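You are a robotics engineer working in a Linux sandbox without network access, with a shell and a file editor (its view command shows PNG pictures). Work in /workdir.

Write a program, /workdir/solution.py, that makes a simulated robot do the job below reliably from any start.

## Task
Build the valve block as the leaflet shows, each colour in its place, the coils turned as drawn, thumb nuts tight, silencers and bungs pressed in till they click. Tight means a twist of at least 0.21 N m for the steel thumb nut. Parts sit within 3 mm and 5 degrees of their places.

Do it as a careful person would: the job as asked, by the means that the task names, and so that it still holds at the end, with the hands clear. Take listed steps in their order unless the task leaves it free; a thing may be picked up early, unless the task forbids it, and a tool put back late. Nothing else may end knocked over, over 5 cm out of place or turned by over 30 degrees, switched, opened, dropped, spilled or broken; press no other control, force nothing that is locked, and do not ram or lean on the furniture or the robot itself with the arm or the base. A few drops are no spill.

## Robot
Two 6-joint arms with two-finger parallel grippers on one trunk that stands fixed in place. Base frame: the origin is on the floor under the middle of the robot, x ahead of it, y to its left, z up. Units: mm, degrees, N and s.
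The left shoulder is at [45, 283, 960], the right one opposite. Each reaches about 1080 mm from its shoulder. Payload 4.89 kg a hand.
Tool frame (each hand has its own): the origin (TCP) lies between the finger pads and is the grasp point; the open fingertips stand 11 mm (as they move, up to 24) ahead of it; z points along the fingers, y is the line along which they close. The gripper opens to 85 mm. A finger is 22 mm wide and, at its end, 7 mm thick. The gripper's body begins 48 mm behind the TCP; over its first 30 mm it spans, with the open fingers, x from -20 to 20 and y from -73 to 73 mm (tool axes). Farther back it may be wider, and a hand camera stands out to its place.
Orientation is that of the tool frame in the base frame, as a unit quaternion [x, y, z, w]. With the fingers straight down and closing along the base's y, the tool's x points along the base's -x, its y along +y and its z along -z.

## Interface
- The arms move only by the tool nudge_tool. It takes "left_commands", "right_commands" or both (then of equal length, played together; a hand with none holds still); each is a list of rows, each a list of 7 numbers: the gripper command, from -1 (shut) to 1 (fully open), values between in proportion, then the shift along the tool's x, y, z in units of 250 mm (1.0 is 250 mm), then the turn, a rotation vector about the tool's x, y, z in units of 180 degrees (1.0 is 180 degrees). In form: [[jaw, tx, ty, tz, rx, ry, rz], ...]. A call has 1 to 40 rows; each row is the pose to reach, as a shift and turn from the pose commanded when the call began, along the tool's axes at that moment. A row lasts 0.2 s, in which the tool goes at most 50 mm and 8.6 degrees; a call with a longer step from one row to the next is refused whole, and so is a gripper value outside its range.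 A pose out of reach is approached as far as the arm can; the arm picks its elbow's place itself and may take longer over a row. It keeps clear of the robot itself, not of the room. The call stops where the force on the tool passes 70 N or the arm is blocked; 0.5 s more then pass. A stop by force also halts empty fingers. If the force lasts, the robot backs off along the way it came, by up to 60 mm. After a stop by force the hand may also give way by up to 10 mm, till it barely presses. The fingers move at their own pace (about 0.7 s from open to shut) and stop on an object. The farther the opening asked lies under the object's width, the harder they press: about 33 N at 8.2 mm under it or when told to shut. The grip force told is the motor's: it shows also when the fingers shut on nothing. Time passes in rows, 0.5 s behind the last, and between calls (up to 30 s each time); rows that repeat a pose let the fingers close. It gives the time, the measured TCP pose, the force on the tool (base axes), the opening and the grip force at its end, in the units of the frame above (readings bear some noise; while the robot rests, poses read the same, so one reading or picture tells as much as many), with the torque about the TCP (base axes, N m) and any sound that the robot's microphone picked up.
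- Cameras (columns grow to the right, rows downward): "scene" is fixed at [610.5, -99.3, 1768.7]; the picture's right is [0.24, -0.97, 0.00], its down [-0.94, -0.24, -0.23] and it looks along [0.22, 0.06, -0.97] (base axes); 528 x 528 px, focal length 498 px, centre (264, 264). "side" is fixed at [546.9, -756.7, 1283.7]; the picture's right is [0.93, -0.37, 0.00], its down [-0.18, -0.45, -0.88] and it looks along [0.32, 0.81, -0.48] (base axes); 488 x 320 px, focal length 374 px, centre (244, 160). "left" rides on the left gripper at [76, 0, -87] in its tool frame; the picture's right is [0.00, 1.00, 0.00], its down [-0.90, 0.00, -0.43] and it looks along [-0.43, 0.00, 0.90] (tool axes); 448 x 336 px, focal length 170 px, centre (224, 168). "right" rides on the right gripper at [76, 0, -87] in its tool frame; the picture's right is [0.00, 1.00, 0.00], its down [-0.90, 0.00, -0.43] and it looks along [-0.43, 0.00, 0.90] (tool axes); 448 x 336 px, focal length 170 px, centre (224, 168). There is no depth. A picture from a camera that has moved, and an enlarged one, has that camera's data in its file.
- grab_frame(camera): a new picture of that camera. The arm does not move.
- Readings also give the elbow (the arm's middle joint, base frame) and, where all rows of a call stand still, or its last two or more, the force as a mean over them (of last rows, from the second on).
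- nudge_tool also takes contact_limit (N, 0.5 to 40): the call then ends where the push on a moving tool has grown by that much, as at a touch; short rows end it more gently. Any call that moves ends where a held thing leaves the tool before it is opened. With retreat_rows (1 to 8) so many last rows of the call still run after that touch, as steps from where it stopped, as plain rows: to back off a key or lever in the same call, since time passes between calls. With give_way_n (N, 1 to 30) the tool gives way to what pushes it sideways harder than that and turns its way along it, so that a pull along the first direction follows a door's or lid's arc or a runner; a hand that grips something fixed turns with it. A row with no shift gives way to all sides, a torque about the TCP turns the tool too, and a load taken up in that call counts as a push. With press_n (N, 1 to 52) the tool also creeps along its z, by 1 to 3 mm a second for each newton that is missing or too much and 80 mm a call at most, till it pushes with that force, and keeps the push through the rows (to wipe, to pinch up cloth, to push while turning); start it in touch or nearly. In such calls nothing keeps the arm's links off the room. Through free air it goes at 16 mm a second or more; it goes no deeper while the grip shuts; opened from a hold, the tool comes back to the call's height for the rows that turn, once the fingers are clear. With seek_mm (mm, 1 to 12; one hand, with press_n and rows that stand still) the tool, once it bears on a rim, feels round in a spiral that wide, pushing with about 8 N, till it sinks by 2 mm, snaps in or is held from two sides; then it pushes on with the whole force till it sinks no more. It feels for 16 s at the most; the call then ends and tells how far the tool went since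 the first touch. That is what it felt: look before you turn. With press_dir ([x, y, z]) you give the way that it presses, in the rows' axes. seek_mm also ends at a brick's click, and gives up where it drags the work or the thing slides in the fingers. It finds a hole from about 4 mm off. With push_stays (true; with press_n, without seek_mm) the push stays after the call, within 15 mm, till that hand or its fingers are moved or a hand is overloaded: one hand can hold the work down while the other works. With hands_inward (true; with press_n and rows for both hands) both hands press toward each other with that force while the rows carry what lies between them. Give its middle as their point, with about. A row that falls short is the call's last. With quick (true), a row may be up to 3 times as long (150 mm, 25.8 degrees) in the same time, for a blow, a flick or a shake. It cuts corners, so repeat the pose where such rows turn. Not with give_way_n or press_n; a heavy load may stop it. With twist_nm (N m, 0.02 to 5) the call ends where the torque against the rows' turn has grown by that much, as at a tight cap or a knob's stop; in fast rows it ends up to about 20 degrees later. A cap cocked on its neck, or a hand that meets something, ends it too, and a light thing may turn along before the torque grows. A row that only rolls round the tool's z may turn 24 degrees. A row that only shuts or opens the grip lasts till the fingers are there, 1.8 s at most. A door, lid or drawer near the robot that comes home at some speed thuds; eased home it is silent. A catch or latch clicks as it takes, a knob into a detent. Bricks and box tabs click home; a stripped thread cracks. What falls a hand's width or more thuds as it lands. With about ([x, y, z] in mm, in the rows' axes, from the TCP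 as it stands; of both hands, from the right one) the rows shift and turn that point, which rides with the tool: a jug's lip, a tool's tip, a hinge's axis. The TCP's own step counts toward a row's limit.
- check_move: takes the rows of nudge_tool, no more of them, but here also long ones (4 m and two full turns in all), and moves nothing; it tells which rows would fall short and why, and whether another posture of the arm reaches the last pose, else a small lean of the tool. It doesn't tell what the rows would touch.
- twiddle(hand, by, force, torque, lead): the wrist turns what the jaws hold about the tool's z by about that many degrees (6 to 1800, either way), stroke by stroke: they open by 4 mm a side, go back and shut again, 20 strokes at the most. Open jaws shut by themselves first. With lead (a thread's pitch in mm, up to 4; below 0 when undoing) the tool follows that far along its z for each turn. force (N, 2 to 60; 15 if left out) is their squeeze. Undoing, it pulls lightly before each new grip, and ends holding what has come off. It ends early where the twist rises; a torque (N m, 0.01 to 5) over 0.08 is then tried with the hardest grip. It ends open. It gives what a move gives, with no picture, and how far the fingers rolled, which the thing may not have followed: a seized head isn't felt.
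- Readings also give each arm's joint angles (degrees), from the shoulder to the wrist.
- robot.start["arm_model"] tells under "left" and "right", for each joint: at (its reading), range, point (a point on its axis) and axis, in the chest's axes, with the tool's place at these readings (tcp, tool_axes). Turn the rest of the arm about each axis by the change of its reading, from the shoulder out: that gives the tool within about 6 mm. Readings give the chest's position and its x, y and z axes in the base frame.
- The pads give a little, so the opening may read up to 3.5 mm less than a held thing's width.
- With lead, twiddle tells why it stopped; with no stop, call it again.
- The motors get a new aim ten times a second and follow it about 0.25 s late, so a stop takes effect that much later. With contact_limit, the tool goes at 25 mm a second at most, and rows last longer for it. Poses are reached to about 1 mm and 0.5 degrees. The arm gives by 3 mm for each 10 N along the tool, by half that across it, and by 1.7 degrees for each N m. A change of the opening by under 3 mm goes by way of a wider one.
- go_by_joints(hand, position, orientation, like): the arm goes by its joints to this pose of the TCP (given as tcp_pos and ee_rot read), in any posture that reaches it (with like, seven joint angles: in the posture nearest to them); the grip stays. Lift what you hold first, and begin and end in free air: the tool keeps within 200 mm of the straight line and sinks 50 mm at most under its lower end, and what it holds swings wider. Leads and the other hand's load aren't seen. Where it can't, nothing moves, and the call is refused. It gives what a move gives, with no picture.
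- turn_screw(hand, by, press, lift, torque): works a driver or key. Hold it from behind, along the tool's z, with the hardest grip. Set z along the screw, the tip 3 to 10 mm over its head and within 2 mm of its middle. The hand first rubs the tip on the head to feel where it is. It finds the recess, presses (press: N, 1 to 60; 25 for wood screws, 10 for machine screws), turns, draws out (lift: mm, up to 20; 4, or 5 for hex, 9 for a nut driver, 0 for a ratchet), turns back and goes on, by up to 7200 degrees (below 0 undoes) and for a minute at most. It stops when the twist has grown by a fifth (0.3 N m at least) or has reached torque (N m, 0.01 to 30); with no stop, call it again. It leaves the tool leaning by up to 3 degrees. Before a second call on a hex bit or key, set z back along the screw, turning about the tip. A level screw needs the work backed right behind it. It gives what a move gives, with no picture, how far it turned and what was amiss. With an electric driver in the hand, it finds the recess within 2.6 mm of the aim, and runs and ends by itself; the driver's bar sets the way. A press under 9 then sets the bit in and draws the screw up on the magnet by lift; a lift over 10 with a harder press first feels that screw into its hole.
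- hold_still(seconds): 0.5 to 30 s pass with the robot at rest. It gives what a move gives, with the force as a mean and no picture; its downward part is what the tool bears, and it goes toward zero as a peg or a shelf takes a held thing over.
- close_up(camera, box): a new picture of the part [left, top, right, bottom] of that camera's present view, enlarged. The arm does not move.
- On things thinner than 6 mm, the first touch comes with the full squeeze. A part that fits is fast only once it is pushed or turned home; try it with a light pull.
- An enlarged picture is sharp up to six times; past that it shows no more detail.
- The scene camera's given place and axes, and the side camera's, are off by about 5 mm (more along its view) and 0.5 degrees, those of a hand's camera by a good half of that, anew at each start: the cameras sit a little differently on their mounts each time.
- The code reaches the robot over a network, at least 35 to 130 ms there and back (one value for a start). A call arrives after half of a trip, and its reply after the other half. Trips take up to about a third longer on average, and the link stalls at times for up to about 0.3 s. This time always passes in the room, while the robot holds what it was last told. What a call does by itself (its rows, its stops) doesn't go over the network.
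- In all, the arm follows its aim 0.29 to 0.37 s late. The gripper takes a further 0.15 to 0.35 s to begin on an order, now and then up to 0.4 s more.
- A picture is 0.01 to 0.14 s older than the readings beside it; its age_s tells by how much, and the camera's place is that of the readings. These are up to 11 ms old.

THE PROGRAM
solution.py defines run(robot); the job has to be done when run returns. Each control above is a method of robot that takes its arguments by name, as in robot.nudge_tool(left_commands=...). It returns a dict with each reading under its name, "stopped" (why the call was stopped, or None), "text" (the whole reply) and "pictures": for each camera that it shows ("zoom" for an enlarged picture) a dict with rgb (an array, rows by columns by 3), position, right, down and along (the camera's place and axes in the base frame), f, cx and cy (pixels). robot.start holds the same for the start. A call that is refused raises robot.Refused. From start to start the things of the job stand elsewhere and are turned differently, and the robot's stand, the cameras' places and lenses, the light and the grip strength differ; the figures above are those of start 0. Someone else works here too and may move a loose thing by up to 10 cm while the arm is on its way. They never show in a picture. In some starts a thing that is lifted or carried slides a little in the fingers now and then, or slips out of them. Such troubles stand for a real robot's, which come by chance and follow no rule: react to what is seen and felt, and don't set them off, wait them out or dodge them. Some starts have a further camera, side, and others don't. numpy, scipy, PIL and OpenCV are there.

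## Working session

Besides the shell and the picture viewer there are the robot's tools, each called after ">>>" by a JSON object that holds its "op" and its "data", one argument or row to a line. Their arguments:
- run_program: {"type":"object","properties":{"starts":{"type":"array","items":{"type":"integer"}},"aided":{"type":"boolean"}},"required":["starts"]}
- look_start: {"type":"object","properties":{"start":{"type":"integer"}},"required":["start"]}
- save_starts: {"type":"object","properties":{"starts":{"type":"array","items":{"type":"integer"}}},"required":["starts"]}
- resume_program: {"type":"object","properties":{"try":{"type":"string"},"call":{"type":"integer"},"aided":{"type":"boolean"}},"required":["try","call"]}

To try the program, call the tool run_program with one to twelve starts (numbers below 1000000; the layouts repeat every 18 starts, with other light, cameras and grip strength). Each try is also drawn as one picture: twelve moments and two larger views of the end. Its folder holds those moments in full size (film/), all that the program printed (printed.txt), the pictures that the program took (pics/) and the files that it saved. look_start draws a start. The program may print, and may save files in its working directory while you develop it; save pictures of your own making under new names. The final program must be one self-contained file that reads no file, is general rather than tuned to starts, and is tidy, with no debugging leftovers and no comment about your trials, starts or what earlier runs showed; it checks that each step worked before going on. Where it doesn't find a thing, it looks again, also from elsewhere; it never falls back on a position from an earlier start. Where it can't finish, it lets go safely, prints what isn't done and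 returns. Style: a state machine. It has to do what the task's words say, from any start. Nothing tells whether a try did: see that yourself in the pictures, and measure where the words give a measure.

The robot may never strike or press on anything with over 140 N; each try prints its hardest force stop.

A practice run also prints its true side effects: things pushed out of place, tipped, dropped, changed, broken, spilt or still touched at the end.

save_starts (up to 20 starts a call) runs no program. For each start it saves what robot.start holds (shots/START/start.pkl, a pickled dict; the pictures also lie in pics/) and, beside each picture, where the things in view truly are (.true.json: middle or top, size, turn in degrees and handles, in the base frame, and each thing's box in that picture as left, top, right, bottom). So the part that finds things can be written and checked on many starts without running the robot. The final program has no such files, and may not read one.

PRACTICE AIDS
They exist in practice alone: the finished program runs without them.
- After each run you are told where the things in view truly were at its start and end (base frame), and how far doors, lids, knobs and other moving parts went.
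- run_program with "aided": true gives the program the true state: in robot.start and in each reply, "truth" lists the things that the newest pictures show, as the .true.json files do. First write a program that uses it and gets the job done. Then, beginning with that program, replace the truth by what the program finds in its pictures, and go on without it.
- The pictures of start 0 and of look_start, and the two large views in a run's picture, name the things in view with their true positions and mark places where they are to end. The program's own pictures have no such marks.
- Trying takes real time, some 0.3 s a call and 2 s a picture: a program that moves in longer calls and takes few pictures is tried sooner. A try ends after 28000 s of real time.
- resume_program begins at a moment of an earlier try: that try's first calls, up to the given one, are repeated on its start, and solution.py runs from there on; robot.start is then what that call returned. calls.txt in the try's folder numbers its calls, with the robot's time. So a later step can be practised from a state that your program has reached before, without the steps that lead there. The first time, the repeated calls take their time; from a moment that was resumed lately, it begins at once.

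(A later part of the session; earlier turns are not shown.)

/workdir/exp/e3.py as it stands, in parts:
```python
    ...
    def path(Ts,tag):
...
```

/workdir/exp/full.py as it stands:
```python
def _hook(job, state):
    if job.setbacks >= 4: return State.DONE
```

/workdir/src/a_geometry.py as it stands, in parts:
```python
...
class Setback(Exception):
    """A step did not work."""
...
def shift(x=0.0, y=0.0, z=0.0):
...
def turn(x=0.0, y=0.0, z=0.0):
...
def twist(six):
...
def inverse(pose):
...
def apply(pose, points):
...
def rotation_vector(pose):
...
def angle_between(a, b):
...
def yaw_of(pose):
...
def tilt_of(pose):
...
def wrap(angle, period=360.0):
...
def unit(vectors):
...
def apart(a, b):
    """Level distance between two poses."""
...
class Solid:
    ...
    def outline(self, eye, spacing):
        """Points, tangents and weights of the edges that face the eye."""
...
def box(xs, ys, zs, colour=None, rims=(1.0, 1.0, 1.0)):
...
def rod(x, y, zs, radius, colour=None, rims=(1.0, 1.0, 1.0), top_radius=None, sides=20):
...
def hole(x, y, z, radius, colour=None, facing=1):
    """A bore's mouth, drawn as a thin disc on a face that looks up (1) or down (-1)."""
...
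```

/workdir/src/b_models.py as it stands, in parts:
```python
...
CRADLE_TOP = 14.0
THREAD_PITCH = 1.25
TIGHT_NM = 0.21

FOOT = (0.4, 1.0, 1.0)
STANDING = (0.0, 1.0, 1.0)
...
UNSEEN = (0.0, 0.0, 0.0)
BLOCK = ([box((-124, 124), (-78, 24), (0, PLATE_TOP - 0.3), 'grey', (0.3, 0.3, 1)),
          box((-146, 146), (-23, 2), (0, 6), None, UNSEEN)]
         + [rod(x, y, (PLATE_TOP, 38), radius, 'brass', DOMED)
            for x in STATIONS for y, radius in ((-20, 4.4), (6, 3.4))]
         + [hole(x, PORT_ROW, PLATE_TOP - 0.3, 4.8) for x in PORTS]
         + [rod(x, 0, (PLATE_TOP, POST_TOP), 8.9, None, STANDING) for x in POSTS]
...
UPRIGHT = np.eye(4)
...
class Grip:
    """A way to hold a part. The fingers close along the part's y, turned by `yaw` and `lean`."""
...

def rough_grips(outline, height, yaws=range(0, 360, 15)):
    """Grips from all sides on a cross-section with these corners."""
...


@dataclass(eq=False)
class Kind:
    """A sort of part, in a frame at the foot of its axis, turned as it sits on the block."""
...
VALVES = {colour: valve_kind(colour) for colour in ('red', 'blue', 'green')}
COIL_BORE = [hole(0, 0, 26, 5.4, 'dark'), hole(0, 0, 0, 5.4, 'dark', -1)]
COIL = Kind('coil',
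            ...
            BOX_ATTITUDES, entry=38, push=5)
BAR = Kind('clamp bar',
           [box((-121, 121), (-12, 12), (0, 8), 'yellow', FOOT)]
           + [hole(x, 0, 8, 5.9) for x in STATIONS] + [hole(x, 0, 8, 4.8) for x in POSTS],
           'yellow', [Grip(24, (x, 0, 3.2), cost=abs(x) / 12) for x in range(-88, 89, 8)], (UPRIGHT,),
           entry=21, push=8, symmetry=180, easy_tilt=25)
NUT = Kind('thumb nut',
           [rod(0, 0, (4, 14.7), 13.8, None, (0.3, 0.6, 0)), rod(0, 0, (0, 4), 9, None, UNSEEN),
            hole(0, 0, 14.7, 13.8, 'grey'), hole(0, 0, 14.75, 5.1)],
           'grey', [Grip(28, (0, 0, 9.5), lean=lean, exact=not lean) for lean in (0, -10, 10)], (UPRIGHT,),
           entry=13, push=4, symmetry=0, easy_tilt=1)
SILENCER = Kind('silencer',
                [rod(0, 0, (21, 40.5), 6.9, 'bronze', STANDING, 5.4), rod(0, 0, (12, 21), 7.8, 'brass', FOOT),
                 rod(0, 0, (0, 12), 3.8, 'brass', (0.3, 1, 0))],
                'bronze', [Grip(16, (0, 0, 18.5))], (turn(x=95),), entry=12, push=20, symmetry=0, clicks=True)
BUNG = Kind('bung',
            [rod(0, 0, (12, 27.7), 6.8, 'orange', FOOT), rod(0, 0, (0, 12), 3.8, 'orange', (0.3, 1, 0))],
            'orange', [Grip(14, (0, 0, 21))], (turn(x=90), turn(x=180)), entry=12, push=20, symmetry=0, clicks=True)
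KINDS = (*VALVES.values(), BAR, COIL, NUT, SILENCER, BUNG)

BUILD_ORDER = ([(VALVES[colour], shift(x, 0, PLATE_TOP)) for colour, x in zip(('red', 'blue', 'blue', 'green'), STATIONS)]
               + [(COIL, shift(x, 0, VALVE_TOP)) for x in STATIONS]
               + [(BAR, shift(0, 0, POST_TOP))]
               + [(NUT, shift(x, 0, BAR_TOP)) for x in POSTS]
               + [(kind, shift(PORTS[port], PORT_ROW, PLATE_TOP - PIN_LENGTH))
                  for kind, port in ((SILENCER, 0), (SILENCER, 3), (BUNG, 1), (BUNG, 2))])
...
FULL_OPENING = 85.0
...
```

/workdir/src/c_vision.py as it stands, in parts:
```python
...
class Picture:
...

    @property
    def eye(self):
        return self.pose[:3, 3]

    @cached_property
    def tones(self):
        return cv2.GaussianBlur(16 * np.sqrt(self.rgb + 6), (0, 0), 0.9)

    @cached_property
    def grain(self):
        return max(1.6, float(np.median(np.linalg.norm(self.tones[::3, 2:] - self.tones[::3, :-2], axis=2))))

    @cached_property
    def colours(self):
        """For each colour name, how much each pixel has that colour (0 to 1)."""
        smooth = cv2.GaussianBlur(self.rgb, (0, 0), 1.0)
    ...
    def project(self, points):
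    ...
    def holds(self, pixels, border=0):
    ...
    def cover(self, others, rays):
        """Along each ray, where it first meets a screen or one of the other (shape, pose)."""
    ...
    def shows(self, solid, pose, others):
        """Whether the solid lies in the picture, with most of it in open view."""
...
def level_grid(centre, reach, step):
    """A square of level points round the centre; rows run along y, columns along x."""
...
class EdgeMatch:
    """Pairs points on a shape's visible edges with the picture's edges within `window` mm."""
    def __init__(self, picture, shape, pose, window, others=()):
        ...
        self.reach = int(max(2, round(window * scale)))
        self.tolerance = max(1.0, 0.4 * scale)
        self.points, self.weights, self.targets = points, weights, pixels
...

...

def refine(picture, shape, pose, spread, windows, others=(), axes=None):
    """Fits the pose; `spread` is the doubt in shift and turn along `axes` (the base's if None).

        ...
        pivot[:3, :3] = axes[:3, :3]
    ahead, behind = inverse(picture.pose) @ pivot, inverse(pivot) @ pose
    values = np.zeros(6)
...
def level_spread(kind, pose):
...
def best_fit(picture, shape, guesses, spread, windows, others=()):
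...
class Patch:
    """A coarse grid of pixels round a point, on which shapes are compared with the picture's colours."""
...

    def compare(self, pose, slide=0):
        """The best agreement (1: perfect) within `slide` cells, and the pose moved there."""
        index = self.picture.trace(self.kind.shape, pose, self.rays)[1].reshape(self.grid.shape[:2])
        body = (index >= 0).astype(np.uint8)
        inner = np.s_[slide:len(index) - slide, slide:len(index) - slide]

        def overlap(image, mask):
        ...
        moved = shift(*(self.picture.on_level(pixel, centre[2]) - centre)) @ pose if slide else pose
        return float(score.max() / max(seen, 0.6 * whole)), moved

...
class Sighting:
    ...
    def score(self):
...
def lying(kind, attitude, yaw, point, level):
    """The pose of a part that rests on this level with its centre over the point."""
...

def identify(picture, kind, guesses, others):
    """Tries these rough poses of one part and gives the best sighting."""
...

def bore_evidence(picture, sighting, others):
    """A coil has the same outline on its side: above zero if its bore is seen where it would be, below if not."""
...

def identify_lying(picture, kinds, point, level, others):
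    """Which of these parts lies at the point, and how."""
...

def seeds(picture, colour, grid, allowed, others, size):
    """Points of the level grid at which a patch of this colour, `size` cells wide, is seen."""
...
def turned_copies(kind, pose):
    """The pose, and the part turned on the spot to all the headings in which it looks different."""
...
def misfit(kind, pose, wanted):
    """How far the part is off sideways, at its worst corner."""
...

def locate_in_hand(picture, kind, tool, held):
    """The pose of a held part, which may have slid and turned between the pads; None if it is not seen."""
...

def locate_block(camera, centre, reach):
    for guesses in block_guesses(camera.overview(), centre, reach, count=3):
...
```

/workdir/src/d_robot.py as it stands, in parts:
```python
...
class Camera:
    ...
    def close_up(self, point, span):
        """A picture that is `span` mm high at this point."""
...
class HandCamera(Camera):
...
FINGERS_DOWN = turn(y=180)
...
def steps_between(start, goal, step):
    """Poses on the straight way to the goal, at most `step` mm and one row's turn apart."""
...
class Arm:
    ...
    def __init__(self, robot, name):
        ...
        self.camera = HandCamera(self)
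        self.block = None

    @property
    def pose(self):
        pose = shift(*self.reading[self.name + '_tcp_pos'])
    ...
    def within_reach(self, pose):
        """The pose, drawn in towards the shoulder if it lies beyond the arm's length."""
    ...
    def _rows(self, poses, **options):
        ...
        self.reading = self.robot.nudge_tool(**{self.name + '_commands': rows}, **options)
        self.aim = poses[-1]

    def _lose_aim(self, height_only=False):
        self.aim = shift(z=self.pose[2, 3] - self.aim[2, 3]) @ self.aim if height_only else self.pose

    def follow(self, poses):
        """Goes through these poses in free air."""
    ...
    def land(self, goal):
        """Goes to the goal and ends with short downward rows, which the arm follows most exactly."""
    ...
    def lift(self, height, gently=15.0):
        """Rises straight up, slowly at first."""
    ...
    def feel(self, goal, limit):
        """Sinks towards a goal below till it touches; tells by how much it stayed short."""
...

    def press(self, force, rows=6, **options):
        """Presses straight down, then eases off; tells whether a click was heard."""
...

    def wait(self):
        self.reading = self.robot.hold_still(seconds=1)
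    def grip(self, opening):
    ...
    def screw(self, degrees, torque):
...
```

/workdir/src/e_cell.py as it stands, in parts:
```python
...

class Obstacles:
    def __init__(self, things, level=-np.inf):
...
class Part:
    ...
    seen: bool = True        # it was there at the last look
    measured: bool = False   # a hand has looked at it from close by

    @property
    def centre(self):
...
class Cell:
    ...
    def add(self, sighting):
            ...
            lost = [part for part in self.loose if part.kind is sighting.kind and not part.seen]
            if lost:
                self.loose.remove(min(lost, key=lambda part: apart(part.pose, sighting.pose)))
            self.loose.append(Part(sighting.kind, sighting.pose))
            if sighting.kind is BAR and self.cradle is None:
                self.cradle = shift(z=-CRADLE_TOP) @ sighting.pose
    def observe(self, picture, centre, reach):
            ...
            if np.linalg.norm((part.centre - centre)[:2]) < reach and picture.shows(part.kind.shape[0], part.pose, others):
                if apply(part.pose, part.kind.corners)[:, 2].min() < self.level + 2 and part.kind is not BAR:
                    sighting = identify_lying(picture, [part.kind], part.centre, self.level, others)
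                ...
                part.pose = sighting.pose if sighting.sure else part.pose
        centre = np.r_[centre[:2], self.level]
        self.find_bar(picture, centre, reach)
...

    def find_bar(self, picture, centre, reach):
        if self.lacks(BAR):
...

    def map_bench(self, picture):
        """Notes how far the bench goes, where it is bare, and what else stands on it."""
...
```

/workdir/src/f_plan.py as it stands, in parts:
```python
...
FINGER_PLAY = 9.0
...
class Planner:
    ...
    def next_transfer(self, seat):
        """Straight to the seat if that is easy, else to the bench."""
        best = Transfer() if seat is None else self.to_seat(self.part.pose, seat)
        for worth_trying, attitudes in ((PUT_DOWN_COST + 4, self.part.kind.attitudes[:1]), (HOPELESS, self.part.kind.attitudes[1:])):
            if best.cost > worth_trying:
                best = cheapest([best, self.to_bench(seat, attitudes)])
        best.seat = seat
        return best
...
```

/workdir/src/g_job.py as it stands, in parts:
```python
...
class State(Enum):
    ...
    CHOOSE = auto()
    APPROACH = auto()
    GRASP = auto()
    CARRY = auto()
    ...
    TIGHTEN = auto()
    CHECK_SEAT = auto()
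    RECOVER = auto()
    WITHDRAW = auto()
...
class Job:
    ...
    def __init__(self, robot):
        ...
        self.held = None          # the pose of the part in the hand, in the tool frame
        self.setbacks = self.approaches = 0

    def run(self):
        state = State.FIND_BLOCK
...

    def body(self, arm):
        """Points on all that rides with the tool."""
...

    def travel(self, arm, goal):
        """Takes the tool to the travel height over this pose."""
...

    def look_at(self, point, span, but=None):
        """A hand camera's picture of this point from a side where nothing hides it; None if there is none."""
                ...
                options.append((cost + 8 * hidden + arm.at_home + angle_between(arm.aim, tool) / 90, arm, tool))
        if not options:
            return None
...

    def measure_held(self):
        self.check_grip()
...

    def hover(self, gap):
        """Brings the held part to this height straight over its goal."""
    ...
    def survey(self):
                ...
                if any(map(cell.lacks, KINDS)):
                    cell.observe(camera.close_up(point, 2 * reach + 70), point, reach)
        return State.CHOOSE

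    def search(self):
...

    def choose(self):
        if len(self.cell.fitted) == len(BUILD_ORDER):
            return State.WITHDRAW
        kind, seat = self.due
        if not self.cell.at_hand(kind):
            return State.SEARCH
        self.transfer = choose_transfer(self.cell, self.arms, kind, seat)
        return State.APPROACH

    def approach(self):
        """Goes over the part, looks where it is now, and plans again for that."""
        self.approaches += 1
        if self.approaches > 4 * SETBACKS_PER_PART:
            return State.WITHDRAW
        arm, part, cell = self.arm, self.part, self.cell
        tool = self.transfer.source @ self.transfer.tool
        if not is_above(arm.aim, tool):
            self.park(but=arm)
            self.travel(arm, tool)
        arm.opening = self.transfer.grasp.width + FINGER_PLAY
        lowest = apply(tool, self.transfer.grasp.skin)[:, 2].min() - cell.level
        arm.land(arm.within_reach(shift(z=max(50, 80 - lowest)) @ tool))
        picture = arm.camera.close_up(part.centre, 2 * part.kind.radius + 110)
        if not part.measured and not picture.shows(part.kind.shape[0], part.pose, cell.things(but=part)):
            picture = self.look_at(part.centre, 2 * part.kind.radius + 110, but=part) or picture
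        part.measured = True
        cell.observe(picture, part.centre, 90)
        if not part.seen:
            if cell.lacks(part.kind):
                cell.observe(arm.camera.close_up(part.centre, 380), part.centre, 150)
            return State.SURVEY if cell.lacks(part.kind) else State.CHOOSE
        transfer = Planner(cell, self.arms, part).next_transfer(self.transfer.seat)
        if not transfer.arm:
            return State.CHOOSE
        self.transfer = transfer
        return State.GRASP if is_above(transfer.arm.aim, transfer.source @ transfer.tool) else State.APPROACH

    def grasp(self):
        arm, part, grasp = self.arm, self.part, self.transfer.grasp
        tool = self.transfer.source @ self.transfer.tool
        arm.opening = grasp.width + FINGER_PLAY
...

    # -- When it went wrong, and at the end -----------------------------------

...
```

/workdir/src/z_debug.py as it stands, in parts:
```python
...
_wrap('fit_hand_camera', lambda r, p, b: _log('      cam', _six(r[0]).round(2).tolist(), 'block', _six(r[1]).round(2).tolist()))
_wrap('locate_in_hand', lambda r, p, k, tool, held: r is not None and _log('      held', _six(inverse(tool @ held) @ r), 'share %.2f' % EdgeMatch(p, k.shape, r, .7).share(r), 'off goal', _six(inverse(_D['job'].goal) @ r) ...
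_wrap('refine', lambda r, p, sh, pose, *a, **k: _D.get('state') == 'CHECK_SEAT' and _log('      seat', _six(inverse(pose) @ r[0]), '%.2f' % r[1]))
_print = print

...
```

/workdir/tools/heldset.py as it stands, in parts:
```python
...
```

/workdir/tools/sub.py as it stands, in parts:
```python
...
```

```bash
cd /workdir; python - <<'E'
exec(open('/workdir/tools/sub.py').read())
# ---- models
between(B,'def rough_grips','@dataclass(eq=False)','''def rough_grips(outline, height, diagonals=()):
    """Grips from all sides on a cross-section with these corners.

    The part squares itself to the pads, but may be squeezed out of a grip that leans or spans a diagonal.
    """
    rim = np.linspace(outline, np.roll(outline, 1, axis=0), 20).reshape(-1, 2)
    grips = []
    for yaw, lean in itertools.product(range(0, 360, 15), (0, -15, 15)):
        across = rim @ turn(z=yaw)[:2, :2]
        reach = across[np.abs(across[:, 0]) < 13, 1]
        point = apply(turn(z=yaw), (0, (reach.min() + reach.max()) / 2, height))
        cost = 3 + 6 * bool(lean) + 8 * (abs(wrap(yaw, 180)) in diagonals)
        grips.append(Grip(round(np.ptp(reach)), point, yaw, lean, cost, False))
    return grips


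''')
between(B,'COIL_BORE = ','BAR = Kind','''COIL_BORE = [hole(0, 0, 25.9, 5.3, 'dark'), hole(0, 0, 0.1, 5.3, 'dark', -1)]
COIL_TURNED_OVER = shift(z=26) @ turn(y=180)
COIL = Kind('coil',
            [box((-12.8, 12.8), (-14.8, 14.8), (0.1, 25.9), 'dark', FOOT), box((-8.5, 8.5), (14.8, 26.5), (4.5, 21.5), 'pale'),
             *COIL_BORE, box((-10, 10), (-14.85, -14.8), (7, 19), None, UNSEEN)],
            'grey',
            [Grip(42, (0, 6, 13), yaw) for yaw in (0, 180)] + [Grip(26, (0, 0, 17), yaw, exact=False) for yaw in (90, 270)]
            + rough_grips([(-13, -15), (13, -15), (13, 15), (9, 15), (9, 27), (-9, 27), (-9, 15), (-13, 15)], 15, (30, 45)),
            BOX_ATTITUDES, entry=38, push=5)
''')
between(B,'NUT = Kind','KINDS = ','''NUT = Kind('thumb nut',
           [rod(0, 0, (4.6, 14.2), 13.8, None, (0.3, 0.6, 0.1)), rod(0, 0, (0.2, 4), 8.8, None, (0.6, 0.3, 0)),
            hole(0, 0, 14.9, 13.2, 'grey'), hole(0, 0, 14.95, 5.1), hole(0, 0, 4, 13.2, 'grey', -1), hole(0, 0, 0.1, 5.1, None, -1)],
           'grey', [Grip(28, (0, 0, 9.5), lean=lean, cost=abs(lean) / 4, exact=not lean) for lean in (0, -10, 10)],
           (UPRIGHT, turn(x=90), turn(x=180)), entry=13, push=4, symmetry=0, easy_tilt=1)
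SILENCER = Kind('silencer',
                [rod(0, 0, (20.7, 40.2), 6.8, 'bronze', STANDING, 5.3), rod(0, 0, (12.3, 20.6), 7.8, 'brass', FOOT),
                 rod(0, 0, (0.8, 12.3), 3.7, 'brass', (0.3, 1, 0))],
                'bronze', [Grip(16, (0, 0, 18.5))], (turn(x=95),), entry=12, push=20, symmetry=0, clicks=True)
BUNG = Kind('bung',
            [rod(0, 0, (12.4, 27.3), 6.8, 'orange', FOOT), rod(0, 0, (0.7, 12.4), 3.8, 'orange', (0.3, 1, 0))],
            'orange', [Grip(14, (0, 0, 21))], (turn(x=90), turn(x=180)), entry=12, push=20, symmetry=0, clicks=True)
''')
sub(B,'THREAD_PITCH = 1.25\n','THREAD_PITCH, THREAD_TURNS = 1.25, 6\n')
# ---- vision
between(C,'def refine(','    ahead, behind','''def refine(picture, shape, pose, spread, windows, others=(), pivot=None):
    """Fits the pose; `spread` is the doubt in shift and turn of the `pivot` (if None, the base's axes at its centre).

    Gives the pose and the share of the edges that match.
    """
    if pivot is None:
        pivot = shift(*apply(pose, shape[0].centre))
''')
sub(C,'max(1.0, 0.4 * scale)','max(1.0, 0.5 * min(window, 1.2) * scale)')
between(C,'    def compare(','        index = ','''    def compare(self, pose, slide=0):
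        """Slides the pose by up to so many cells to where the colours agree best.

        Gives the agreement (1: perfect) for the whole part and for as much as is in view, and that pose.
        """
''')
sub(C,'return float(score.max() / max(seen, 0.6 * whole)), moved','return float(score.max() / whole), float(score.max() / max(seen, 0.6 * whole)), moved')
between(C,'def identify(','def bore_evidence','''def identify(picture, kind, guesses, others, possible=lambda pose: True):
    """Tries these rough poses of one part and gives the best sighting."""
    patch = Patch(picture, kind, apply(guesses[0], kind.centre), others)
    rough = [patch.compare(guess, patch.slide) for guess in guesses]
    rough = sorted((found for found in rough if possible(found[2])), key=lambda found: -found[0])
    sightings = [Sighting(kind, guesses[0], 0.0, 0.0)]
    for whole, in_view, pose in rough[:4]:
        if in_view > 0.25 and whole > rough[0][0] - 0.2:
            pose, edges = refine(picture, kind.shape, pose, level_spread(kind, pose), (4, 3, 2, 1.2, 1), others)
            sightings.append(Sighting(kind, pose, patch.compare(pose)[1], edges))
    return max(sightings, key=lambda sighting: sighting.score)


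''')
between(C,'def identify_lying','def seeds','''def identify_lying(picture, kinds, point, level, others, known=None):
    """Which of these parts lies at the point, and how; `known` is the pose in which it was seen before."""
    def possible(pose):
        return obstacles.clearance(apply(pose, [solid.centre for solid in kind.shape[:2]]), 1) > 0

    obstacles, merits = Obstacles(others), {}
    trials = [] if known is None else [(kinds[0], [known], 0.1)]
    trials += [(kind, turned_copies(kind, lying(kind, attitude, 0, point, level)), 0.06 * (attitude is UPRIGHT))
               for kind in kinds for attitude in kind.attitudes]
    for kind, guesses, favour in sorted(trials, key=lambda trial: -trial[2]):
        sighting = identify(picture, kind, guesses, others, possible)
        merits[sighting] = sighting.score + bore_evidence(picture, sighting, others) + favour
        if merits[sighting] > 1.9:
            break
    return max(merits, key=merits.get)


def label_evidence(picture, pose):
    """Above zero if a coil's label, "24 V", reads the right way up in this pose; below if upside down."""
    scale = 6
    strokes = [[(-7.8, 1.6), (-7.2, 2.5), (-5.6, 2.5), (-4.9, 1.3), (-7.7, -2.6), (-4.6, -2.6)],
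               [(-0.6, -2.8), (-0.6, 2.7), (-3.3, -1.2), (0.4, -1.2)], [(3.5, 2.8), (5.6, -2.7), (7.7, 2.8)]]
    text = np.ones((8 * scale + 1, 18 * scale + 1), np.float32)
    cv2.polylines(text, [np.int32((np.array(line) * (1, -1) + (9, 4)) * scale) for line in strokes], False, 0, 4)
    text = cv2.GaussianBlur(text, (0, 0), 1.5)
    xs, zs = np.meshgrid(np.arange(-10.5, 10.5, 1 / scale), np.arange(18.7, 7.3, -1 / scale))
    pixels = picture.project(apply(pose, np.dstack([xs, np.full(xs.shape, -15), zs]))).astype(np.float32)
    face = cv2.remap(picture.tones.mean(axis=2), pixels[..., 0], pixels[..., 1], cv2.INTER_LINEAR)
    right, wrong = (cv2.matchTemplate(face, np.rot90(text, turns).copy(), cv2.TM_CCOEFF_NORMED).max() for turns in (0, 2))
    return float(right - wrong) if max(right, wrong) > 0.6 else 0.0


''')
between(C,'def locate_in_hand','def locate_block','''def locate_gripped(picture, kind, expected, others):
    """The pose of a part that the fingers have just closed on; None if it is not there."""
    centre = apply(expected, kind.centre)
    guesses = [shift(*centre) @ turn(z=yaw) @ shift(*-centre) @ expected for yaw in (0, -15, 15, -30, 30)]
    for tried, needed in ((guesses[:1], 0.6), (guesses if kind.symmetry == 360 else guesses[:1], 0.45)):
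        pose, share = best_fit(picture, kind.shape, tried, level_spread(kind, expected), (3, 2, 1.2, 0.9), others)
        if share > needed:
            return pose
    return None


# Ways in which a part may have moved between the pads: not at all, sunk, also swung, also crept sideways.
# For each, the doubt along and about the pads' x (level), y (closing) and z (up), and how unlikely it is.
SLIDES = (((1, 1, 0, 0, 0, 1), 0.0), ((0, 1, 5, 0, 0, 1), 0.06), ((0, 1, 5, 0, 8, 1), 0.15), ((3, 1, 5, 0, 8, 1), 0.28))


def locate_in_hand(picture, kind, expected, pads):
    """The pose of a held part, which may have slid and turned between the pads; None if it is not seen."""
    swing = min(10.0, 300 / kind.radius)
    best_merit, best_pose = 0.4, None
    for spread, handicap in SLIDES:
        if best_merit > 0.9 - handicap:
            break
        xs = (0, -5, 5) if spread[0] > 1 else (0,)
        zs = (0, -4, -8, -13, 5) if spread[2] else (0,)
        angles = swing * np.arange(-4, 5) if spread[4] else (0,)
        for x, z, angle in itertools.product(xs, zs, angles):
            guess = pads @ twist((x, 0, z, 0, angle, 0)) @ inverse(pads) @ expected
            pose, share = refine(picture, kind.shape, guess, spread[:5] + (bool(kind.symmetry),),
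                                 (3, 2, 1.2, 0.8)[not handicap:], pivot=pads)
            sideways = (apply(pose @ inverse(expected), pads[:3, 3]) - pads[:3, 3]) @ pads[:3, 0]
            merit = share - (handicap or 0.2 * max(0, abs(sideways) - 0.6))
            if merit > best_merit:
                best_merit, best_pose = merit, pose
    return best_pose


''')
# move Obstacles to geometry
s=open(E_).read(); a=s.index('class Obstacles'); b=s.index('@dataclass(eq=False)\nclass Part'); ob=s[a:b]; open(E_,'w').write(s[:a]+s[b:]); open(A,'a').write(ob)
# ---- cell
sub(E_,'''    measured: bool = False   # a hand has looked at it from close by
''','''    measured: bool = False   # a hand has looked at it from close by
    tumbled: bool = False    # it fell, and may have turned over
''')
between(E_,'            if lost:','            if sighting.kind is BAR','''            part = Part(sighting.kind, sighting.pose, tumbled=tilt_of(sighting.pose) > 45)
            if lost:
                former = min(lost, key=lambda other: apart(other.pose, part.pose))
                part.tumbled |= former.tumbled or tilt_of(former.pose) > 45
                self.loose.remove(former)
            self.loose.append(part)
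''')
between(E_,'                if apply(part.pose, part.kind.corners)','        centre = np.r_','''                self._recheck(picture, part, others)
''')
sub(E_,'''    def find_bar(''','''    def _recheck(self, picture, part, others):
        if part.kind is not BAR and apply(part.pose, part.kind.corners)[:, 2].min() < self.level + 2.5:
            sighting = identify_lying(picture, [part.kind], part.centre, self.level, others, part.pose)
        else:
            sighting = identify(picture, part.kind, [part.pose], others)
        part.seen = sighting.sure
        if part.seen:
            twins = [sighting.pose] + [sighting.pose @ COIL_TURNED_OVER] * (part.kind is COIL)
            pose = min(twins, key=lambda twin: angle_between(twin, part.pose))
            part.tumbled |= angle_between(pose, part.pose) > 60
            part.pose = pose

    def find_bar(''')
# ---- plan
sub(F,'''        for worth_trying, attitudes in ((PUT_DOWN_COST + 4, self.part.kind.attitudes[:1]), (HOPELESS, self.part.kind.attitudes[1:])):
            if best.cost > worth_trying:
                best = cheapest([best, self.to_bench(seat, attitudes)])
''','''        attitudes = self.part.kind.attitudes
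        if best.cost > PUT_DOWN_COST + 4:
            best = cheapest([best, self.to_bench(seat, attitudes[:1])])
        if not best.arm:
            best = self.to_bench(None, [attitude for attitude in attitudes if 45 < tilt_of(attitude) < 135])
''')
sub(F,'"""Straight to the seat if that is easy, else to the bench."""','"""Straight to the seat if that is easy, else to the bench; on its side if it cannot be stood there."""')
# ---- robot
sub(D,'''        self.block = None

''','''        self.block = None
        self.heard_click = False

''')
sub(D,'''        self.aim = poses[-1]
''','''        self.aim = poses[-1]
        sounds = [line for line in self.reading['text'].splitlines() if line.startswith('heard')]
        self.heard_click |= any('snap' in sound or 'click' in sound for sound in sounds)
''')
between(D,'    def press(','    def wait','''    def press(self, force, **options):
        """Presses straight down, then eases off."""
        down = (-self.aim[2, :3]).tolist()
        self._rows([self.aim] * 6, press_n=force, press_dir=down, **options)
        if force > 4:
            self._rows([self.aim] * 5, press_n=1.5, press_dir=down)
        self._lose_aim(height_only=True)

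    def holds_fast(self):
        """Tries what is held with a light pull."""
        self._rows(steps_between(self.aim, shift(z=8) @ self.aim, 1), contact_limit=8)
        fast = bool(self.reading['stopped'])
        if fast:
            self.press(3)
        return fast

''')
open(D,'a').write('')
sub(D,'''or '')

''','''or '')

    def unscrew(self):
        """Takes a nut off again, and keeps hold of it."""
        self.reading = self.robot.twiddle(hand=self.name, by=-1800, force=40, lead=-THREAD_PITCH)
        self.opening = self.width if self.width > 32 else 0
        self._lose_aim()

''')
# ---- job
sub(G,'''    APPROACH = auto()
''','''    READ_LABEL = auto()
    APPROACH = auto()
''')
sub(G,'''    CHECK_SEAT = auto()
''','''    BACK_OFF = auto()
    CHECK_SEAT = auto()
    INSPECT = auto()
''')
sub(G,'''        self.setbacks = self.approaches = 0

    def run''','''        self.setbacks = self.approaches = self.misses = 0

    def run''')
between(G,'    def body(','    def travel','''    @property
    def pads(self):
        """A level frame between the pads that hold the part, with y along the line in which they close."""
        tool = self.arm.pose
        place = tool @ inverse(self.transfer.tool) @ self.transfer.grasp.frame
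        return shift(*place[:3, 3]) @ turn(z=yaw_of(tool @ turn(z=90)) - 90)

    def body(self, arm):
        """Points on all that rides with the tool, with room for a load to swing."""
        points = [hand_skin(round(min(arm.width, FULL_OPENING)))]
        if arm is self.arm and self.held is not None:
            points += [apply(turn(y=swing) @ self.held, self.part.kind.corners) for swing in (-7, 7)]
        return np.vstack(points)

''')
between(G,'    def look_at(','        if not options','''    def look_at(self, point, span, but=None, facing=(0, 0, 0)):
        """A hand camera's picture of this point from a side where nothing hides it; None if there is none."""
        planner, options = Planner(self.cell, self.arms), []
        round_it = level_grid(point, 14, 14).reshape(-1, 3)
        for arm in self.arms:
            for cost, tool in planner.views(arm, point, 280):
                eye = (tool @ HandCamera.MOUNT)[:3, 3]
                cost += 8 * np.mean(cover(self.cell.things(but), eye, round_it - eye) < 1) - 10 * unit(eye - point) @ facing
                options.append((cost + arm.at_home + angle_between(arm.aim, tool) / 90, arm, tool))
''')
between(G,'    def measure_held','    def hover','''    def picture_of_load(self):
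        kind = self.part.kind
        return self.arm.camera.close_up(apply(self.arm.pose @ self.held, kind.centre), 1.6 * kind.radius + 30)

    def measure_held(self):
        """Looks how the part sits in the fingers now; tells whether it was made out."""
        self.check_grip()
        pose = locate_in_hand(self.picture_of_load(), self.part.kind, self.arm.pose @ self.held, self.pads)
        if pose is not None:
            self.held = inverse(self.arm.pose) @ pose
        return pose is not None

''')
sub(G,'''                    cell.observe(camera.close_up(point, 2 * reach + 70), point, reach)
        return State.CHOOSE
''','''                    cell.observe(camera.close_up(point, 2 * reach + 70), point, reach)
        return State.CHOOSE if self.complete or cell.at_hand(self.due[0]) else State.SEARCH
''')
sub(G,'''    @property
    def due(''','''    @property
    def complete(self):
        return len(self.cell.fitted) == len(BUILD_ORDER)

    @property
    def due(''')
between(G,'    def choose(','    # -- When it went wrong','''    def choose(self):
        if self.complete:
            return State.INSPECT
        kind, seat = self.due
        if not self.cell.at_hand(kind):
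            return State.SURVEY
        self.transfer = choose_transfer(self.cell, self.arms, kind, seat)
        return State.APPROACH

    def approach(self):
        """Goes over the part, looks where it is now, and plans again for that."""
        self.approaches += 1
        if self.approaches > 4 * SETBACKS_PER_PART:
            raise Setback(f'the hand does not get at the {self.part.kind.name}')
        arm, part, cell = self.arm, self.part, self.cell
        tool = self.transfer.source @ self.transfer.tool
        if not is_above(arm.aim, tool):
            self.park(but=arm)
            self.travel(arm, tool)
        arm.opening = self.transfer.grasp.width + FINGER_PLAY
        lowest = apply(tool, self.transfer.grasp.skin)[:, 2].min() - cell.level
        arm.land(arm.within_reach(shift(z=max(50, 80 - lowest)) @ tool))
        span, first_look = 2 * part.kind.radius + 110, not part.measured
        picture = arm.camera.close_up(part.centre, span)
        if first_look and not picture.shows(part.kind.shape[0], part.pose, cell.things(but=part)):
            picture = self.look_at(part.centre, span, but=part) or picture
        part.measured = True
        cell.observe(picture, part.centre, 90)
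        if not part.seen and cell.lacks(part.kind):
            cell.observe(arm.camera.close_up(part.centre, 380), part.centre, 150)
        if not part.seen:
            return State.SURVEY if cell.lacks(part.kind) else State.CHOOSE
        if first_look and part.tumbled and part.kind is COIL and part.pose[2, 1] < 0.5:
            return State.READ_LABEL
        transfer = Planner(cell, self.arms, part).next_transfer(self.transfer.seat)
        if not transfer.arm:
            return State.CHOOSE
        self.transfer = transfer
        return State.GRASP if is_above(transfer.arm.aim, transfer.source @ transfer.tool) else State.APPROACH

    def read_label(self):
        """Only its label tells a coil's top from its bottom."""
        part = self.part
        picture = self.look_at(part.centre, 80, but=part, facing=-part.pose[:3, 1])
        if picture:
            self.cell.observe(picture, part.centre, 15)
            evidence = label_evidence(picture, part.pose)
            part.tumbled = abs(evidence) < 0.1
            if evidence <= -0.1 or part.tumbled and tilt_of(part.pose) > 135:
                part.pose = part.pose @ COIL_TURNED_OVER
        return State.CHOOSE

    def grasp(self):
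        arm, part, transfer = self.arm, self.part, self.transfer
        tool = transfer.source @ transfer.tool
        arm.opening = transfer.grasp.width + FINGER_PLAY
        arm.land(arm.within_reach(shift(z=arm.aim[2, 3] - tool[2, 3] - 5) @ tool))
        if arm.feel(tool, TOUCH_N) > 2:
            raise Setback(f'the hand touched something on its way down to the {part.kind.name}')
        arm.grip(0)
        self.check_grip()
        if transfer.grasp.exact and not -4.5 < arm.width - transfer.grasp.width < 3:
            raise Setback(f'what the fingers hold is {arm.width:.0f} mm wide, not {transfer.grasp.width}')
        self.held = inverse(shift(z=arm.pose[2, 3] - tool[2, 3]) @ tool) @ transfer.source
        pose = locate_gripped(self.picture_of_load(), part.kind, arm.pose @ self.held, self.cell.things(but=part))
        if pose is not None:
            self.held = inverse(arm.pose) @ pose
        elif self.setbacks < 2:
            self.held = None
            raise Setback(f'the {part.kind.name} is not seen between the fingers')
        if not transfer.seats:
            transfer.goal = transfer.goal @ transfer.tool @ self.held
        self.cell.loose.remove(part)
        self.misses = 0
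        return State.CARRY

    def carry(self):
        self.travel(self.arm, self.goal @ inverse(self.held))
        self.measure_held()
        self.arm.heard_click = False
        return State.INSERT if self.transfer.seats else State.PUT_DOWN

    def put_down(self):
        arm = self.arm
        self.hover(25)
        arm.feel(shift(z=-30) @ arm.aim, TOUCH_N)
        if self.part.kind.clicks and tilt_of(self.goal) < 45 and self.height > 4:
            arm.press(8, seek_mm=5)
        self.check_grip()
        self.let_go()
        arm.lift(50)
        return State.CHOOSE

    # -- Fitting it -----------------------------------------------------------

    def insert(self):
        """Lines the part up by the hand's camera and lowers it onto its mate; after a miss it feels for the way in."""
        arm, kind = self.arm, self.part.kind
        for _ in range(3):
            self.hover(kind.entry + 6)
            self.measure_held()
            if misfit(kind, arm.pose @ self.held, self.goal) < 1:
                break
        arm.feel(shift(z=-self.height - 2) @ arm.aim, TOUCH_N)
        if self.misses and self.height > 2:
            arm.press(8, seek_mm=2 + self.misses)
        elif self.height > kind.entry - 3:
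            arm.press(4)
        self.check_grip()
        if self.height > kind.entry - 3:
            return State.BACK_OFF
        return State.TIGHTEN if kind is NUT else State.PRESS_HOME

    def press_home(self):
        arm, kind = self.arm, self.part.kind
        for force in (kind.push, 1.5 * kind.push):
            arm.press(force)
            if self.height > 1.5:
                self.measure_held()
            if arm.heard_click if kind.clicks else self.height < 1.5:
                break
        else:
            if not (kind.clicks and self.height < 1.5 and arm.holds_fast()):
                return State.BACK_OFF
        self.let_go()
        return State.CHECK_SEAT

    def tighten(self):
        arm = self.arm
        arm.press(NUT.push)
        top, turned, tight = arm.pose[2, 3], 0.0, False
        for _ in range(6):
            degrees, tight = arm.screw(1800, TIGHTENING_NM)
            turned += degrees / 360
            height = top - THREAD_PITCH * min(turned, THREAD_TURNS - 1)
            arm.follow([shift(*self.goal[:2, 3], height) @ turn(z=yaw_of(arm.pose @ FINGERS_DOWN)) @ FINGERS_DOWN] * 2)
            if tight:
                break
        if tight and turned > THREAD_TURNS - 1.5:
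            self.let_go()
            return State.CHECK_SEAT
        for _ in range(4):
            if arm.opening:
                arm.unscrew()
        arm.grip(0)
        self.transfer.goal = self.transfer.goal @ turn(z=yaw_of(inverse(self.goal) @ arm.pose @ self.held))
        return State.BACK_OFF

    def back_off(self):
        self.misses += 1
        self.arm.lift(max(8, self.part.kind.entry + 8 - self.height))
        self.measure_held()
        if self.misses > 3:
            raise Setback(f'the {self.part.kind.name} does not go home')
        return State.INSERT

    def check_seat(self):
        arm, part, cell = self.arm, self.part, self.cell
        arm.lift(45)
        arm.follow([arm.aim])
        offset, share = cell.offset_of(part, arm.camera.close_up(part.centre, 2 * part.kind.radius + 30))
        if share < 0.4 or offset > 3:
            offset, share = cell.offset_of(part, self.look_at(part.centre, 2 * part.kind.radius + 80, but=part))
        if share < 0.4 or offset > 3:
            raise Setback(f'the {part.kind.name} is not seen in its seat')
        cell.loose.remove(part)
        cell.fitted.append(part)
        self.transfer = Transfer()
        self.setbacks = self.approaches = 0
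        print(f'Fitted: {part.kind.name}')
        return State.CHOOSE

    def inspect(self):
        """With the hands clear, looks whether all is still in its place."""
        self.park()
        picture = self.cameras[0].close_up(apply(self.cell.block, BLOCK[0].centre), 300)
        for part in self.cell.fitted:
            offset, share = self.cell.offset_of(part, picture)
            if share > 0.6 and offset > 4:
                print(f'A {part.kind.name} looks {offset:.0f} mm out of its place.')
        return State.DONE

''')
sub(E_,'''    def map_bench(''','''    def offset_of(self, part, picture):
        """How far the picture shows the part from where it should be, and the share of its edges that it shows."""
        if picture is None:
            return 0.0, 0.0
        kind = part.kind
        pose, share = refine(picture, kind.shape, part.pose, level_spread(kind, part.pose), (3, 2, 1.2, 1), self.things(but=part))
        return misfit(kind, pose, part.pose), share

    def map_bench(''')
between(Z,"_wrap('locate_in_hand'","_print = print","""_wrap('locate_in_hand', lambda r, p, k, e, pads: _log('      held NONE') if r is None else _log('      held', _six(inverse(pads) @ r @ inverse(e) @ pads), 'share %.2f' % EdgeMatch(p, k.shape, r, .8).share(r), 'off goal', _six(inverse(_D['job'].goal) @ r)))
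_wrap('locate_gripped', lambda r, p, k, e, o: _log('      gripped NONE') if r is None else _log('      gripped', _six(inverse(e) @ r), 'share %.2f' % EdgeMatch(p, k.shape, r, .9, o).share(r)))
_wrap('label_evidence', lambda r, *a: _log('      label %.2f' % r))
_wrap('refine', lambda r, p, sh, pose, *a, **k: _D.get('state') in ('CHECK_SEAT', 'INSPECT') and _log('      seat' if _D['state'] != 'INSPECT' else '      final', _six(inverse(pose) @ r[0]), '%.2f' % r[1]))
""")
E
cat > /tmp/a.py <<'E'
exec(open('/workdir/tools/heldset.py').read())
def fix(j):
    for p in j.cell.loose+j.cell.fitted: p.tumbled=False
# labels
R=[]
for run in('011_start0','011_start4','011_start12'):
 for p in stream(run):
  if p['job'] and p['n']>40 and p['truth'] and p['cam'] in('left','right'):
    j,pic=picof(p)
    for q in j.cell.fitted+j.cell.loose:
      if q.kind is COIL and tilt_of(q.pose)<5:
        T=q.pose; c=apply(T,(0,-15,13)); f=unit(pic.eye-c)@-T[:3,1]; P=apply(T,[(x,-15.5,z) for x in(-10,0,10) for z in (8,18)])
        oth=j.cell.things(but=q)+([(j.part.kind.shape,j.arm.pose@j.held)] if j.held is not None else [])
        if f>.2 and pic.holds(pic.project(P)).all() and (pic.cover(oth,P-pic.eye)>1).all():
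            T=refine(pic,COIL.shape,T,(1,1,0,0,0,1),(2,1),oth)[0]; R.append((round(f*pic.scale(c),1),round(label_evidence(pic,T),2)))
print([(float(a),b) for a,b in sorted(R)])
for n in (58,251,270):
  j,pic=getpic('011_start12',n); fix(j); P=[886,-207,753] if n<270 else [633,-63,753]
  oth=j.cell.things(but=min(j.cell.loose,key=lambda p:np.linalg.norm(p.centre-P)))
  s=identify_lying(pic,[COIL,NUT],P,j.cell.level,oth); print(n,s.kind.name,s.pose[:3,3],yaw_of(s.pose),tilt_of(s.pose),s.colours,s.edges)
for run,n,j,pic,k,nom,t in heldset(['011_start12']):
    if n in(71,319,354,530,385,382,383,384):
        t0=time.time(); e=j.arm.pose@j.held; r=locate_in_hand(pic,k,e,j.pads); d=inverse(j.pads)@r@inverse(e)@j.pads
        print(n,k.name,d[:3,3],rotation_vector(d),EdgeMatch(pic,k.shape,r,.8).share(r),time.time()-t0)
E
python /tmp/a.py
```

```text
[(0.3, 0.0), (0.4, 0.0), (0.4, 0.0), (0.4, 0.0), (0.5, 0.0), (0.6, 0.5), (0.7, 0.51), (0.7, 0.51), (0.7, 0.55), (0.9, 0.0), (0.9, 0.0), (0.9, 0.43), (0.9, 0.57), (1.0, 0.0), (1.0, 0.48), (1.0, 0.56), (1.2, 0.62), (1.3, 0.63), (1.3, 0.64), (1.3, 0.65), (1.5, 0.68), (2.0, 0.69)]
58 coil [ 885.51 -207.16  739.85] 44.010179817067964 0.0 0.6938422349636664 0.7912087912087912
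251 coil [ 876.78 -216.49  752.73] 44.5763557359809 90.0 0.8953909814885233 0.7191235059760956
270 coil [634.99 -46.63 752.73] -117.75933936794199 90.0 0.8937030765181737 0.8114630467571645
71 red valve [-0.44  0.64 -3.99] [-0.05  0.75 -0.93] 0.8544102019128588 0.31731438636779785
319 clamp bar [ 0.    1.07 -0.9 ] [ 0.01  5.23 -0.13] 0.8602941176470588 0.37414121627807617
354 clamp bar [ 0.    0.99 -0.58] [ 0.    3.1  -0.19] 0.8603573792190603 0.37573814392089844
385 thumb nut [-0.44 -0.25  0.45] [ 0.   -3.67  0.  ] 0.9447004608294932 0.3000926971435547
530 bung [-0.   -0.05 -2.2 ] [ 0. -0.  0.] 0.9173553719008263 0.024329662322998047
```

```bash
cd /workdir; cat > /tmp/a.py <<'E'
exec(open('/workdir/tools/heldset.py').read())
ims=[]
j,pic=getpic('011_start12',251); P=[886,-207,753]
oth=j.cell.things(but=min(j.cell.loose,key=lambda p:np.linalg.norm(p.centre-P)))
for att in COIL.attitudes[:2]:
    s=identify(pic,COIL,turned_copies(COIL,lying(COIL,att,0,P,j.cell.level)),oth); print(s.pose[:3,3],yaw_of(s.pose),s.colours,s.edges,bore_evidence(pic,s,oth),pic.grain)
    ims.append(showfit(pic,COIL.shape,s.pose,oth,px=330,mm=30))
for run,n,j,pic,k,nom,t in heldset(['011_start12']):
    if n in(385,530):
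        e=j.arm.pose@j.held; r,sh=refine(pic,k.shape,e,(1,1,0,0,0,0),(2,1.2,.8)); print(sh,r[:3,3]-e[:3,3])
        ims.append(showfit(pic,k.shape,r,px=330,mm=20,window=.8))
sheet(ims,4)
E
python /tmp/a.py; grep -h " cam " runs/011*/log.txt
```

```text
[ 884.95 -207.87  739.85] 41.60759801438317 0.8893358935106982 0.46945337620578775 0.10059625070835648 1.6
[ 876.78 -216.49  752.73] 44.5763557359809 0.8953909814885233 0.7191235059760956 -0.014518213338554384 1.6
0.7286356821589204 [-0.5   0.08  0.  ]
0.8429752066115703 [0.39 1.46 0.  ]
      cam [-4.93, -2.67, 3.44, 0.06, 0.16, 0.1] block [839.65, 0.44, 739.9, 0.0, 0.0, -89.96]
      cam [1.59, -1.32, 0.02, -0.01, -0.21, 0.52] block [840.13, 0.72, 740.14, -0.0, -0.0, -90.13]
      cam [1.04, 0.5, -4.07, 0.03, -0.02, 0.39] block [806.13, -182.73, 739.93, 0.0, 0.0, -44.97]
      cam [2.52, 0.46, -2.4, 0.27, 0.13, 0.13] block [806.56, -182.57, 739.93, 0.0, 0.0, -44.95]
      cam [2.34, -2.26, -0.01, -0.01, 0.37, -0.24] block [840.63, 0.81, 740.16, -0.0, -0.0, -90.01]
      cam [-1.15, -1.15, 5.36, 0.2, 0.04, 0.06] block [840.92, 0.32, 740.12, -0.0, -0.0, -90.12]
      cam [-0.81, 3.29, 2.11, 0.1, -0.15, 0.15] block [749.84, 190.01, 740.01, 0.0, 0.0, 0.02]
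      cam [0.24, -1.52, -4.17, 0.31, -0.11, 0.11] block [749.78, 190.25, 740.21, 0.0, 0.0, -0.13]
```

View /tmp/a.png

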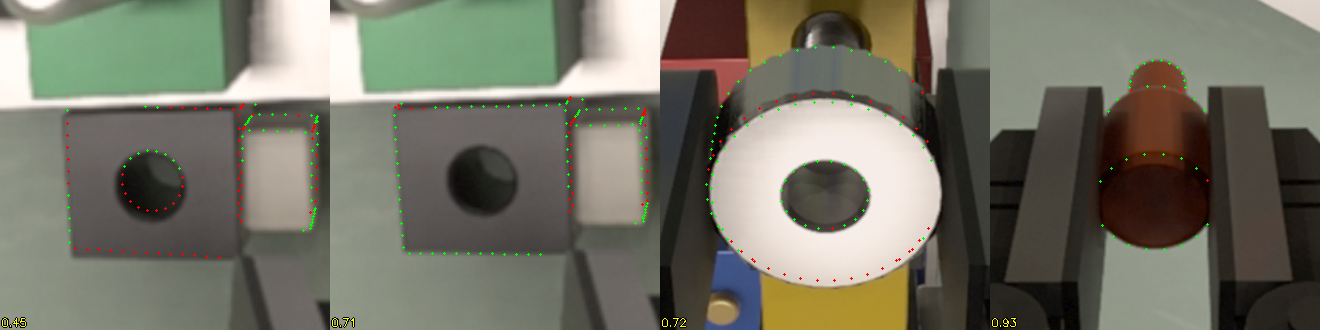

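```bash
cd /workdir; python - <<'E'
exec(open('/workdir/tools/sub.py').read())
s=open(B).read().replace("25.9, 5.3,","25.9, 6.1,").replace("0.1, 5.3,","0.1, 6.1,").replace("13.2, 'grey'","13.3, 'grey'"); open(B,'w').write(s)
sub(B,'COIL_TURNED_OVER = shift(z=26) @ turn(y=180)\n','COIL_ROLLED, COIL_TURNED_OVER = (shift(z=13) @ turn(y=angle) @ shift(z=-13) for angle in (90, 180))\n')
between(C,'    sightings = [Sighting(kind, guesses[0], 0.0, 0.0)]','def label_evidence','''    sightings = [Sighting(kind, guesses[0], 0.0, 0.0)]
    for whole, in_view, pose in rough[:4]:
        if in_view > 0.25 and whole > rough[0][0] - 0.2:
            sightings.append(sight(pose, (4, 3, 2, 1.2, 1)))
    best = max(sightings, key=lambda sighting: sighting.score)
    if 0.25 < best.edges < 0.85:
        sightings += [sight(shift(x, y) @ best.pose, (1.2, 1, 1)) for x in (-1, 1) for y in (-1, 1)]
    return max(sightings, key=lambda sighting: sighting.score)


def bore_evidence(picture, pose, others):
    """Above zero if a coil's bore is seen where this pose has it, below if it is not."""
    match = EdgeMatch(picture, COIL_BORE, pose, 1.2, others)
    facing = unit(picture.eye - pose[:3, 3]) @ pose[:3, 2]
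    return facing ** 2 * (2 * match.found.sum() - match.expected) / max(match.expected, 10)


def identify_lying(picture, kinds, point, level, others, known=None):
    """Which of these parts lies at the point, and how; `known` is the pose in which it was seen before."""
    def possible(pose):
        return obstacles.clearance(apply(pose, [solid.centre for solid in kind.shape[:2]]), 1) > 0

    obstacles, merits = Obstacles(others), {}
    trials = [] if known is None else [(kinds[0], [known], 0.1)]
    trials += [(kind, turned_copies(kind, lying(kind, attitude, 0, point, level)), 0.06 * (attitude is UPRIGHT))
               for kind in kinds for attitude in kind.attitudes]
    for kind, guesses, favour in sorted(trials, key=lambda trial: -trial[2]):
        sighting = identify(picture, kind, guesses, others, possible)
        merits[sighting] = sighting.score + favour
        if merits[sighting] > 1.9:
            break
    best = max(merits, key=merits.get)
    if best.kind is COIL and abs(best.pose[2, 1]) < 0.5:
        # Rolled onto its side or its top, a coil has the same outline.
        former = UPRIGHT if known is None else known
        rolls = [best.pose @ np.linalg.matrix_power(COIL_ROLLED, count) for count in range(4)]
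        best.pose = max(rolls, key=lambda pose: bore_evidence(picture, pose, others) + 0.2 * pose[:3, 2] @ former[:3, 2])
    return best


''')
sub(C,'''    patch = Patch(picture, kind, apply(guesses[0], kind.centre), others)
''','''    def sight(guess, windows):
        pose, edges = refine(picture, kind.shape, guess, level_spread(kind, guess), windows, others)
        return Sighting(kind, pose, patch.compare(pose)[1], edges)

    patch = Patch(picture, kind, apply(guesses[0], kind.centre), others)
''')
between(E_,'            twins = [','    def find_bar','''            part.tumbled |= sighting.pose[:3, 2] @ part.pose[:3, 2] < 0.5
            part.pose = sighting.pose

''')
sub(C,'''            merit = share - (handicap or 0.2 * max(0, abs(sideways) - 0.6))
''','''            merit = share - (handicap or 0.2 * (max(abs(sideways), 0.3) - 0.9))
''')
E
sed -i 's/bore_evidence(pic,s,oth)/bore_evidence(pic,s.pose,oth)/' /tmp/a.py; python /tmp/a.py
cat > tools/t4.py <<'E'
"""re-identify every loose part in all survey/approach pictures against the truth"""
exec(open('/workdir/tools/common.py').read())
import collections
S=collections.defaultdict(list)
for run in sorted(os.path.basename(r) for q in sys.argv[1:] for r in glob.glob(f'/workdir/runs/{q}*')):
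  for p in stream(run):
    if p['state'] in('SURVEY','APPROACH') and p['truth']:
      j,pic=picof(p)
      if j.approaches>4: continue
      T=[(NAMES[t['name']],truepose(t)) for t in p['truth'] if t['name'] in NAMES and t['tilt']==0]
      for k,P in T:
        oth=j.cell.fixtures()+[(a.shape,b) for a,b in T if b is not P]
        if k in(COIL,NUT) and P[2,3]<742 and pic.shows(k.shape[0],P,oth) and pic.holds(pic.project(P[:3,3]),40):
          s=identify_lying(pic,[COIL,NUT],apply(P,k.centre)+np.random.randn(3)*3,j.cell.level,oth)
          bad=s.kind is not k or not s.sure or tilt_of(s.pose)>5 or apart(s.pose,P)>5 or k is COIL and angle_between(s.pose,P)>5
          m=bore_evidence(pic,s.pose,oth)-bore_evidence(pic,s.pose@COIL_ROLLED,oth) if k is COIL else s.score-identify(pic,NUT,[lying(NUT,NUT.attitudes[2],0,s.centre,j.cell.level)],oth).score
          S[k.name,p['cam']in('left','right')].append((s.colours,s.edges,m))
          if bad: print(run,p['n'],p['cam'],k.name,P[:3,3],'->',s.kind.name,s.pose[:3,3],round(tilt_of(s.pose)),round(s.colours,2),round(s.edges,2))
for k,v in S.items(): print(k,len(v),np.percentile(v,[0,10,50],axis=0).T.round(2).tolist())
E
python tools/t4.py 011
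```

```text
[ 885.98 -207.33  739.85] 44.66999672854687 0.8962613997920867 0.7583081570996979 0.3535221326617053 1.6
[ 876.76 -216.5   752.73] 44.556853166522025 0.8966975644045571 0.724609375 -0.013580996761598714 1.6
0.769828926905132 [-0.49  0.07  0.  ]
0.8429752066115703 [0.39 1.46 0.  ]
011_start0 293 right thumb nut [973.  -9. 740.] -> thumb nut [973.36   1.62 755.11] 180 0.43 0.54
011_start12 312 right thumb nut [1010. -384.  740.] -> thumb nut [1011.07 -383.4   739.85] 0 0.53 0.78
011_start12 345 right thumb nut [1010. -384.  740.] -> thumb nut [1011.41 -383.69  739.85] 0 0.53 0.68
011_start4 76 left thumb nut [ 831. -241.  740.] -> thumb nut [ 832.14 -237.83  740.04] 0 0.48 0.66
('coil', False) 33 [[0.81, 0.86, 0.94], [0.72, 0.77, 0.88], [0.28, 0.3, 0.59]]
('thumb nut', False) 17 [[0.87, 0.93, 0.96], [0.69, 0.78, 0.83], [0.13, 0.18, 0.36]]
('coil', True) 32 [[0.57, 0.7, 0.86], [0.67, 0.76, 0.86], [0.29, 0.4, 0.51]]
('thumb nut', True) 35 [[0.43, 0.66, 0.9], [0.54, 0.77, 0.86], [0.03, 0.22, 0.32]]
```

```bash
cd /workdir; python tools/build.py dev exp/full.py; python -m pyflakes solution.py 2>/dev/null | head; timeout 500 python tools/t3.py 14 12 2>&1 | tail -40 | cut -c1-200
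```

```text
2122 lines
14 [-19. 221.] 0 27s red:r0 w50 c2 | blu:r0 w50 c2 | blu:r0 w50 c2 | gre:r15 w50 c6 | coi:r0 w42 c2 | coi:r0 w42 c2 | coi:r8 w42 c2 | coi:r52 w33 c18-> | coi:r0 w42 c2 | cla:r38 w24 c11 | thu:r0 w28 c
12 [-39. 238.] 0 15s red:r0 w50 c2 | blu:r0 w50 c2 | blu:r8 w50 c3 | gre:r0 w50 c2 | coi:r0 w42 c2 | coi:r0 w42 c2 | coi:r15 w42 c3 | coi:r15 w42 c9 | cla:r38 w24 c11 | thu:r0 w28 c2 | thu:r15 w28 c7-
```

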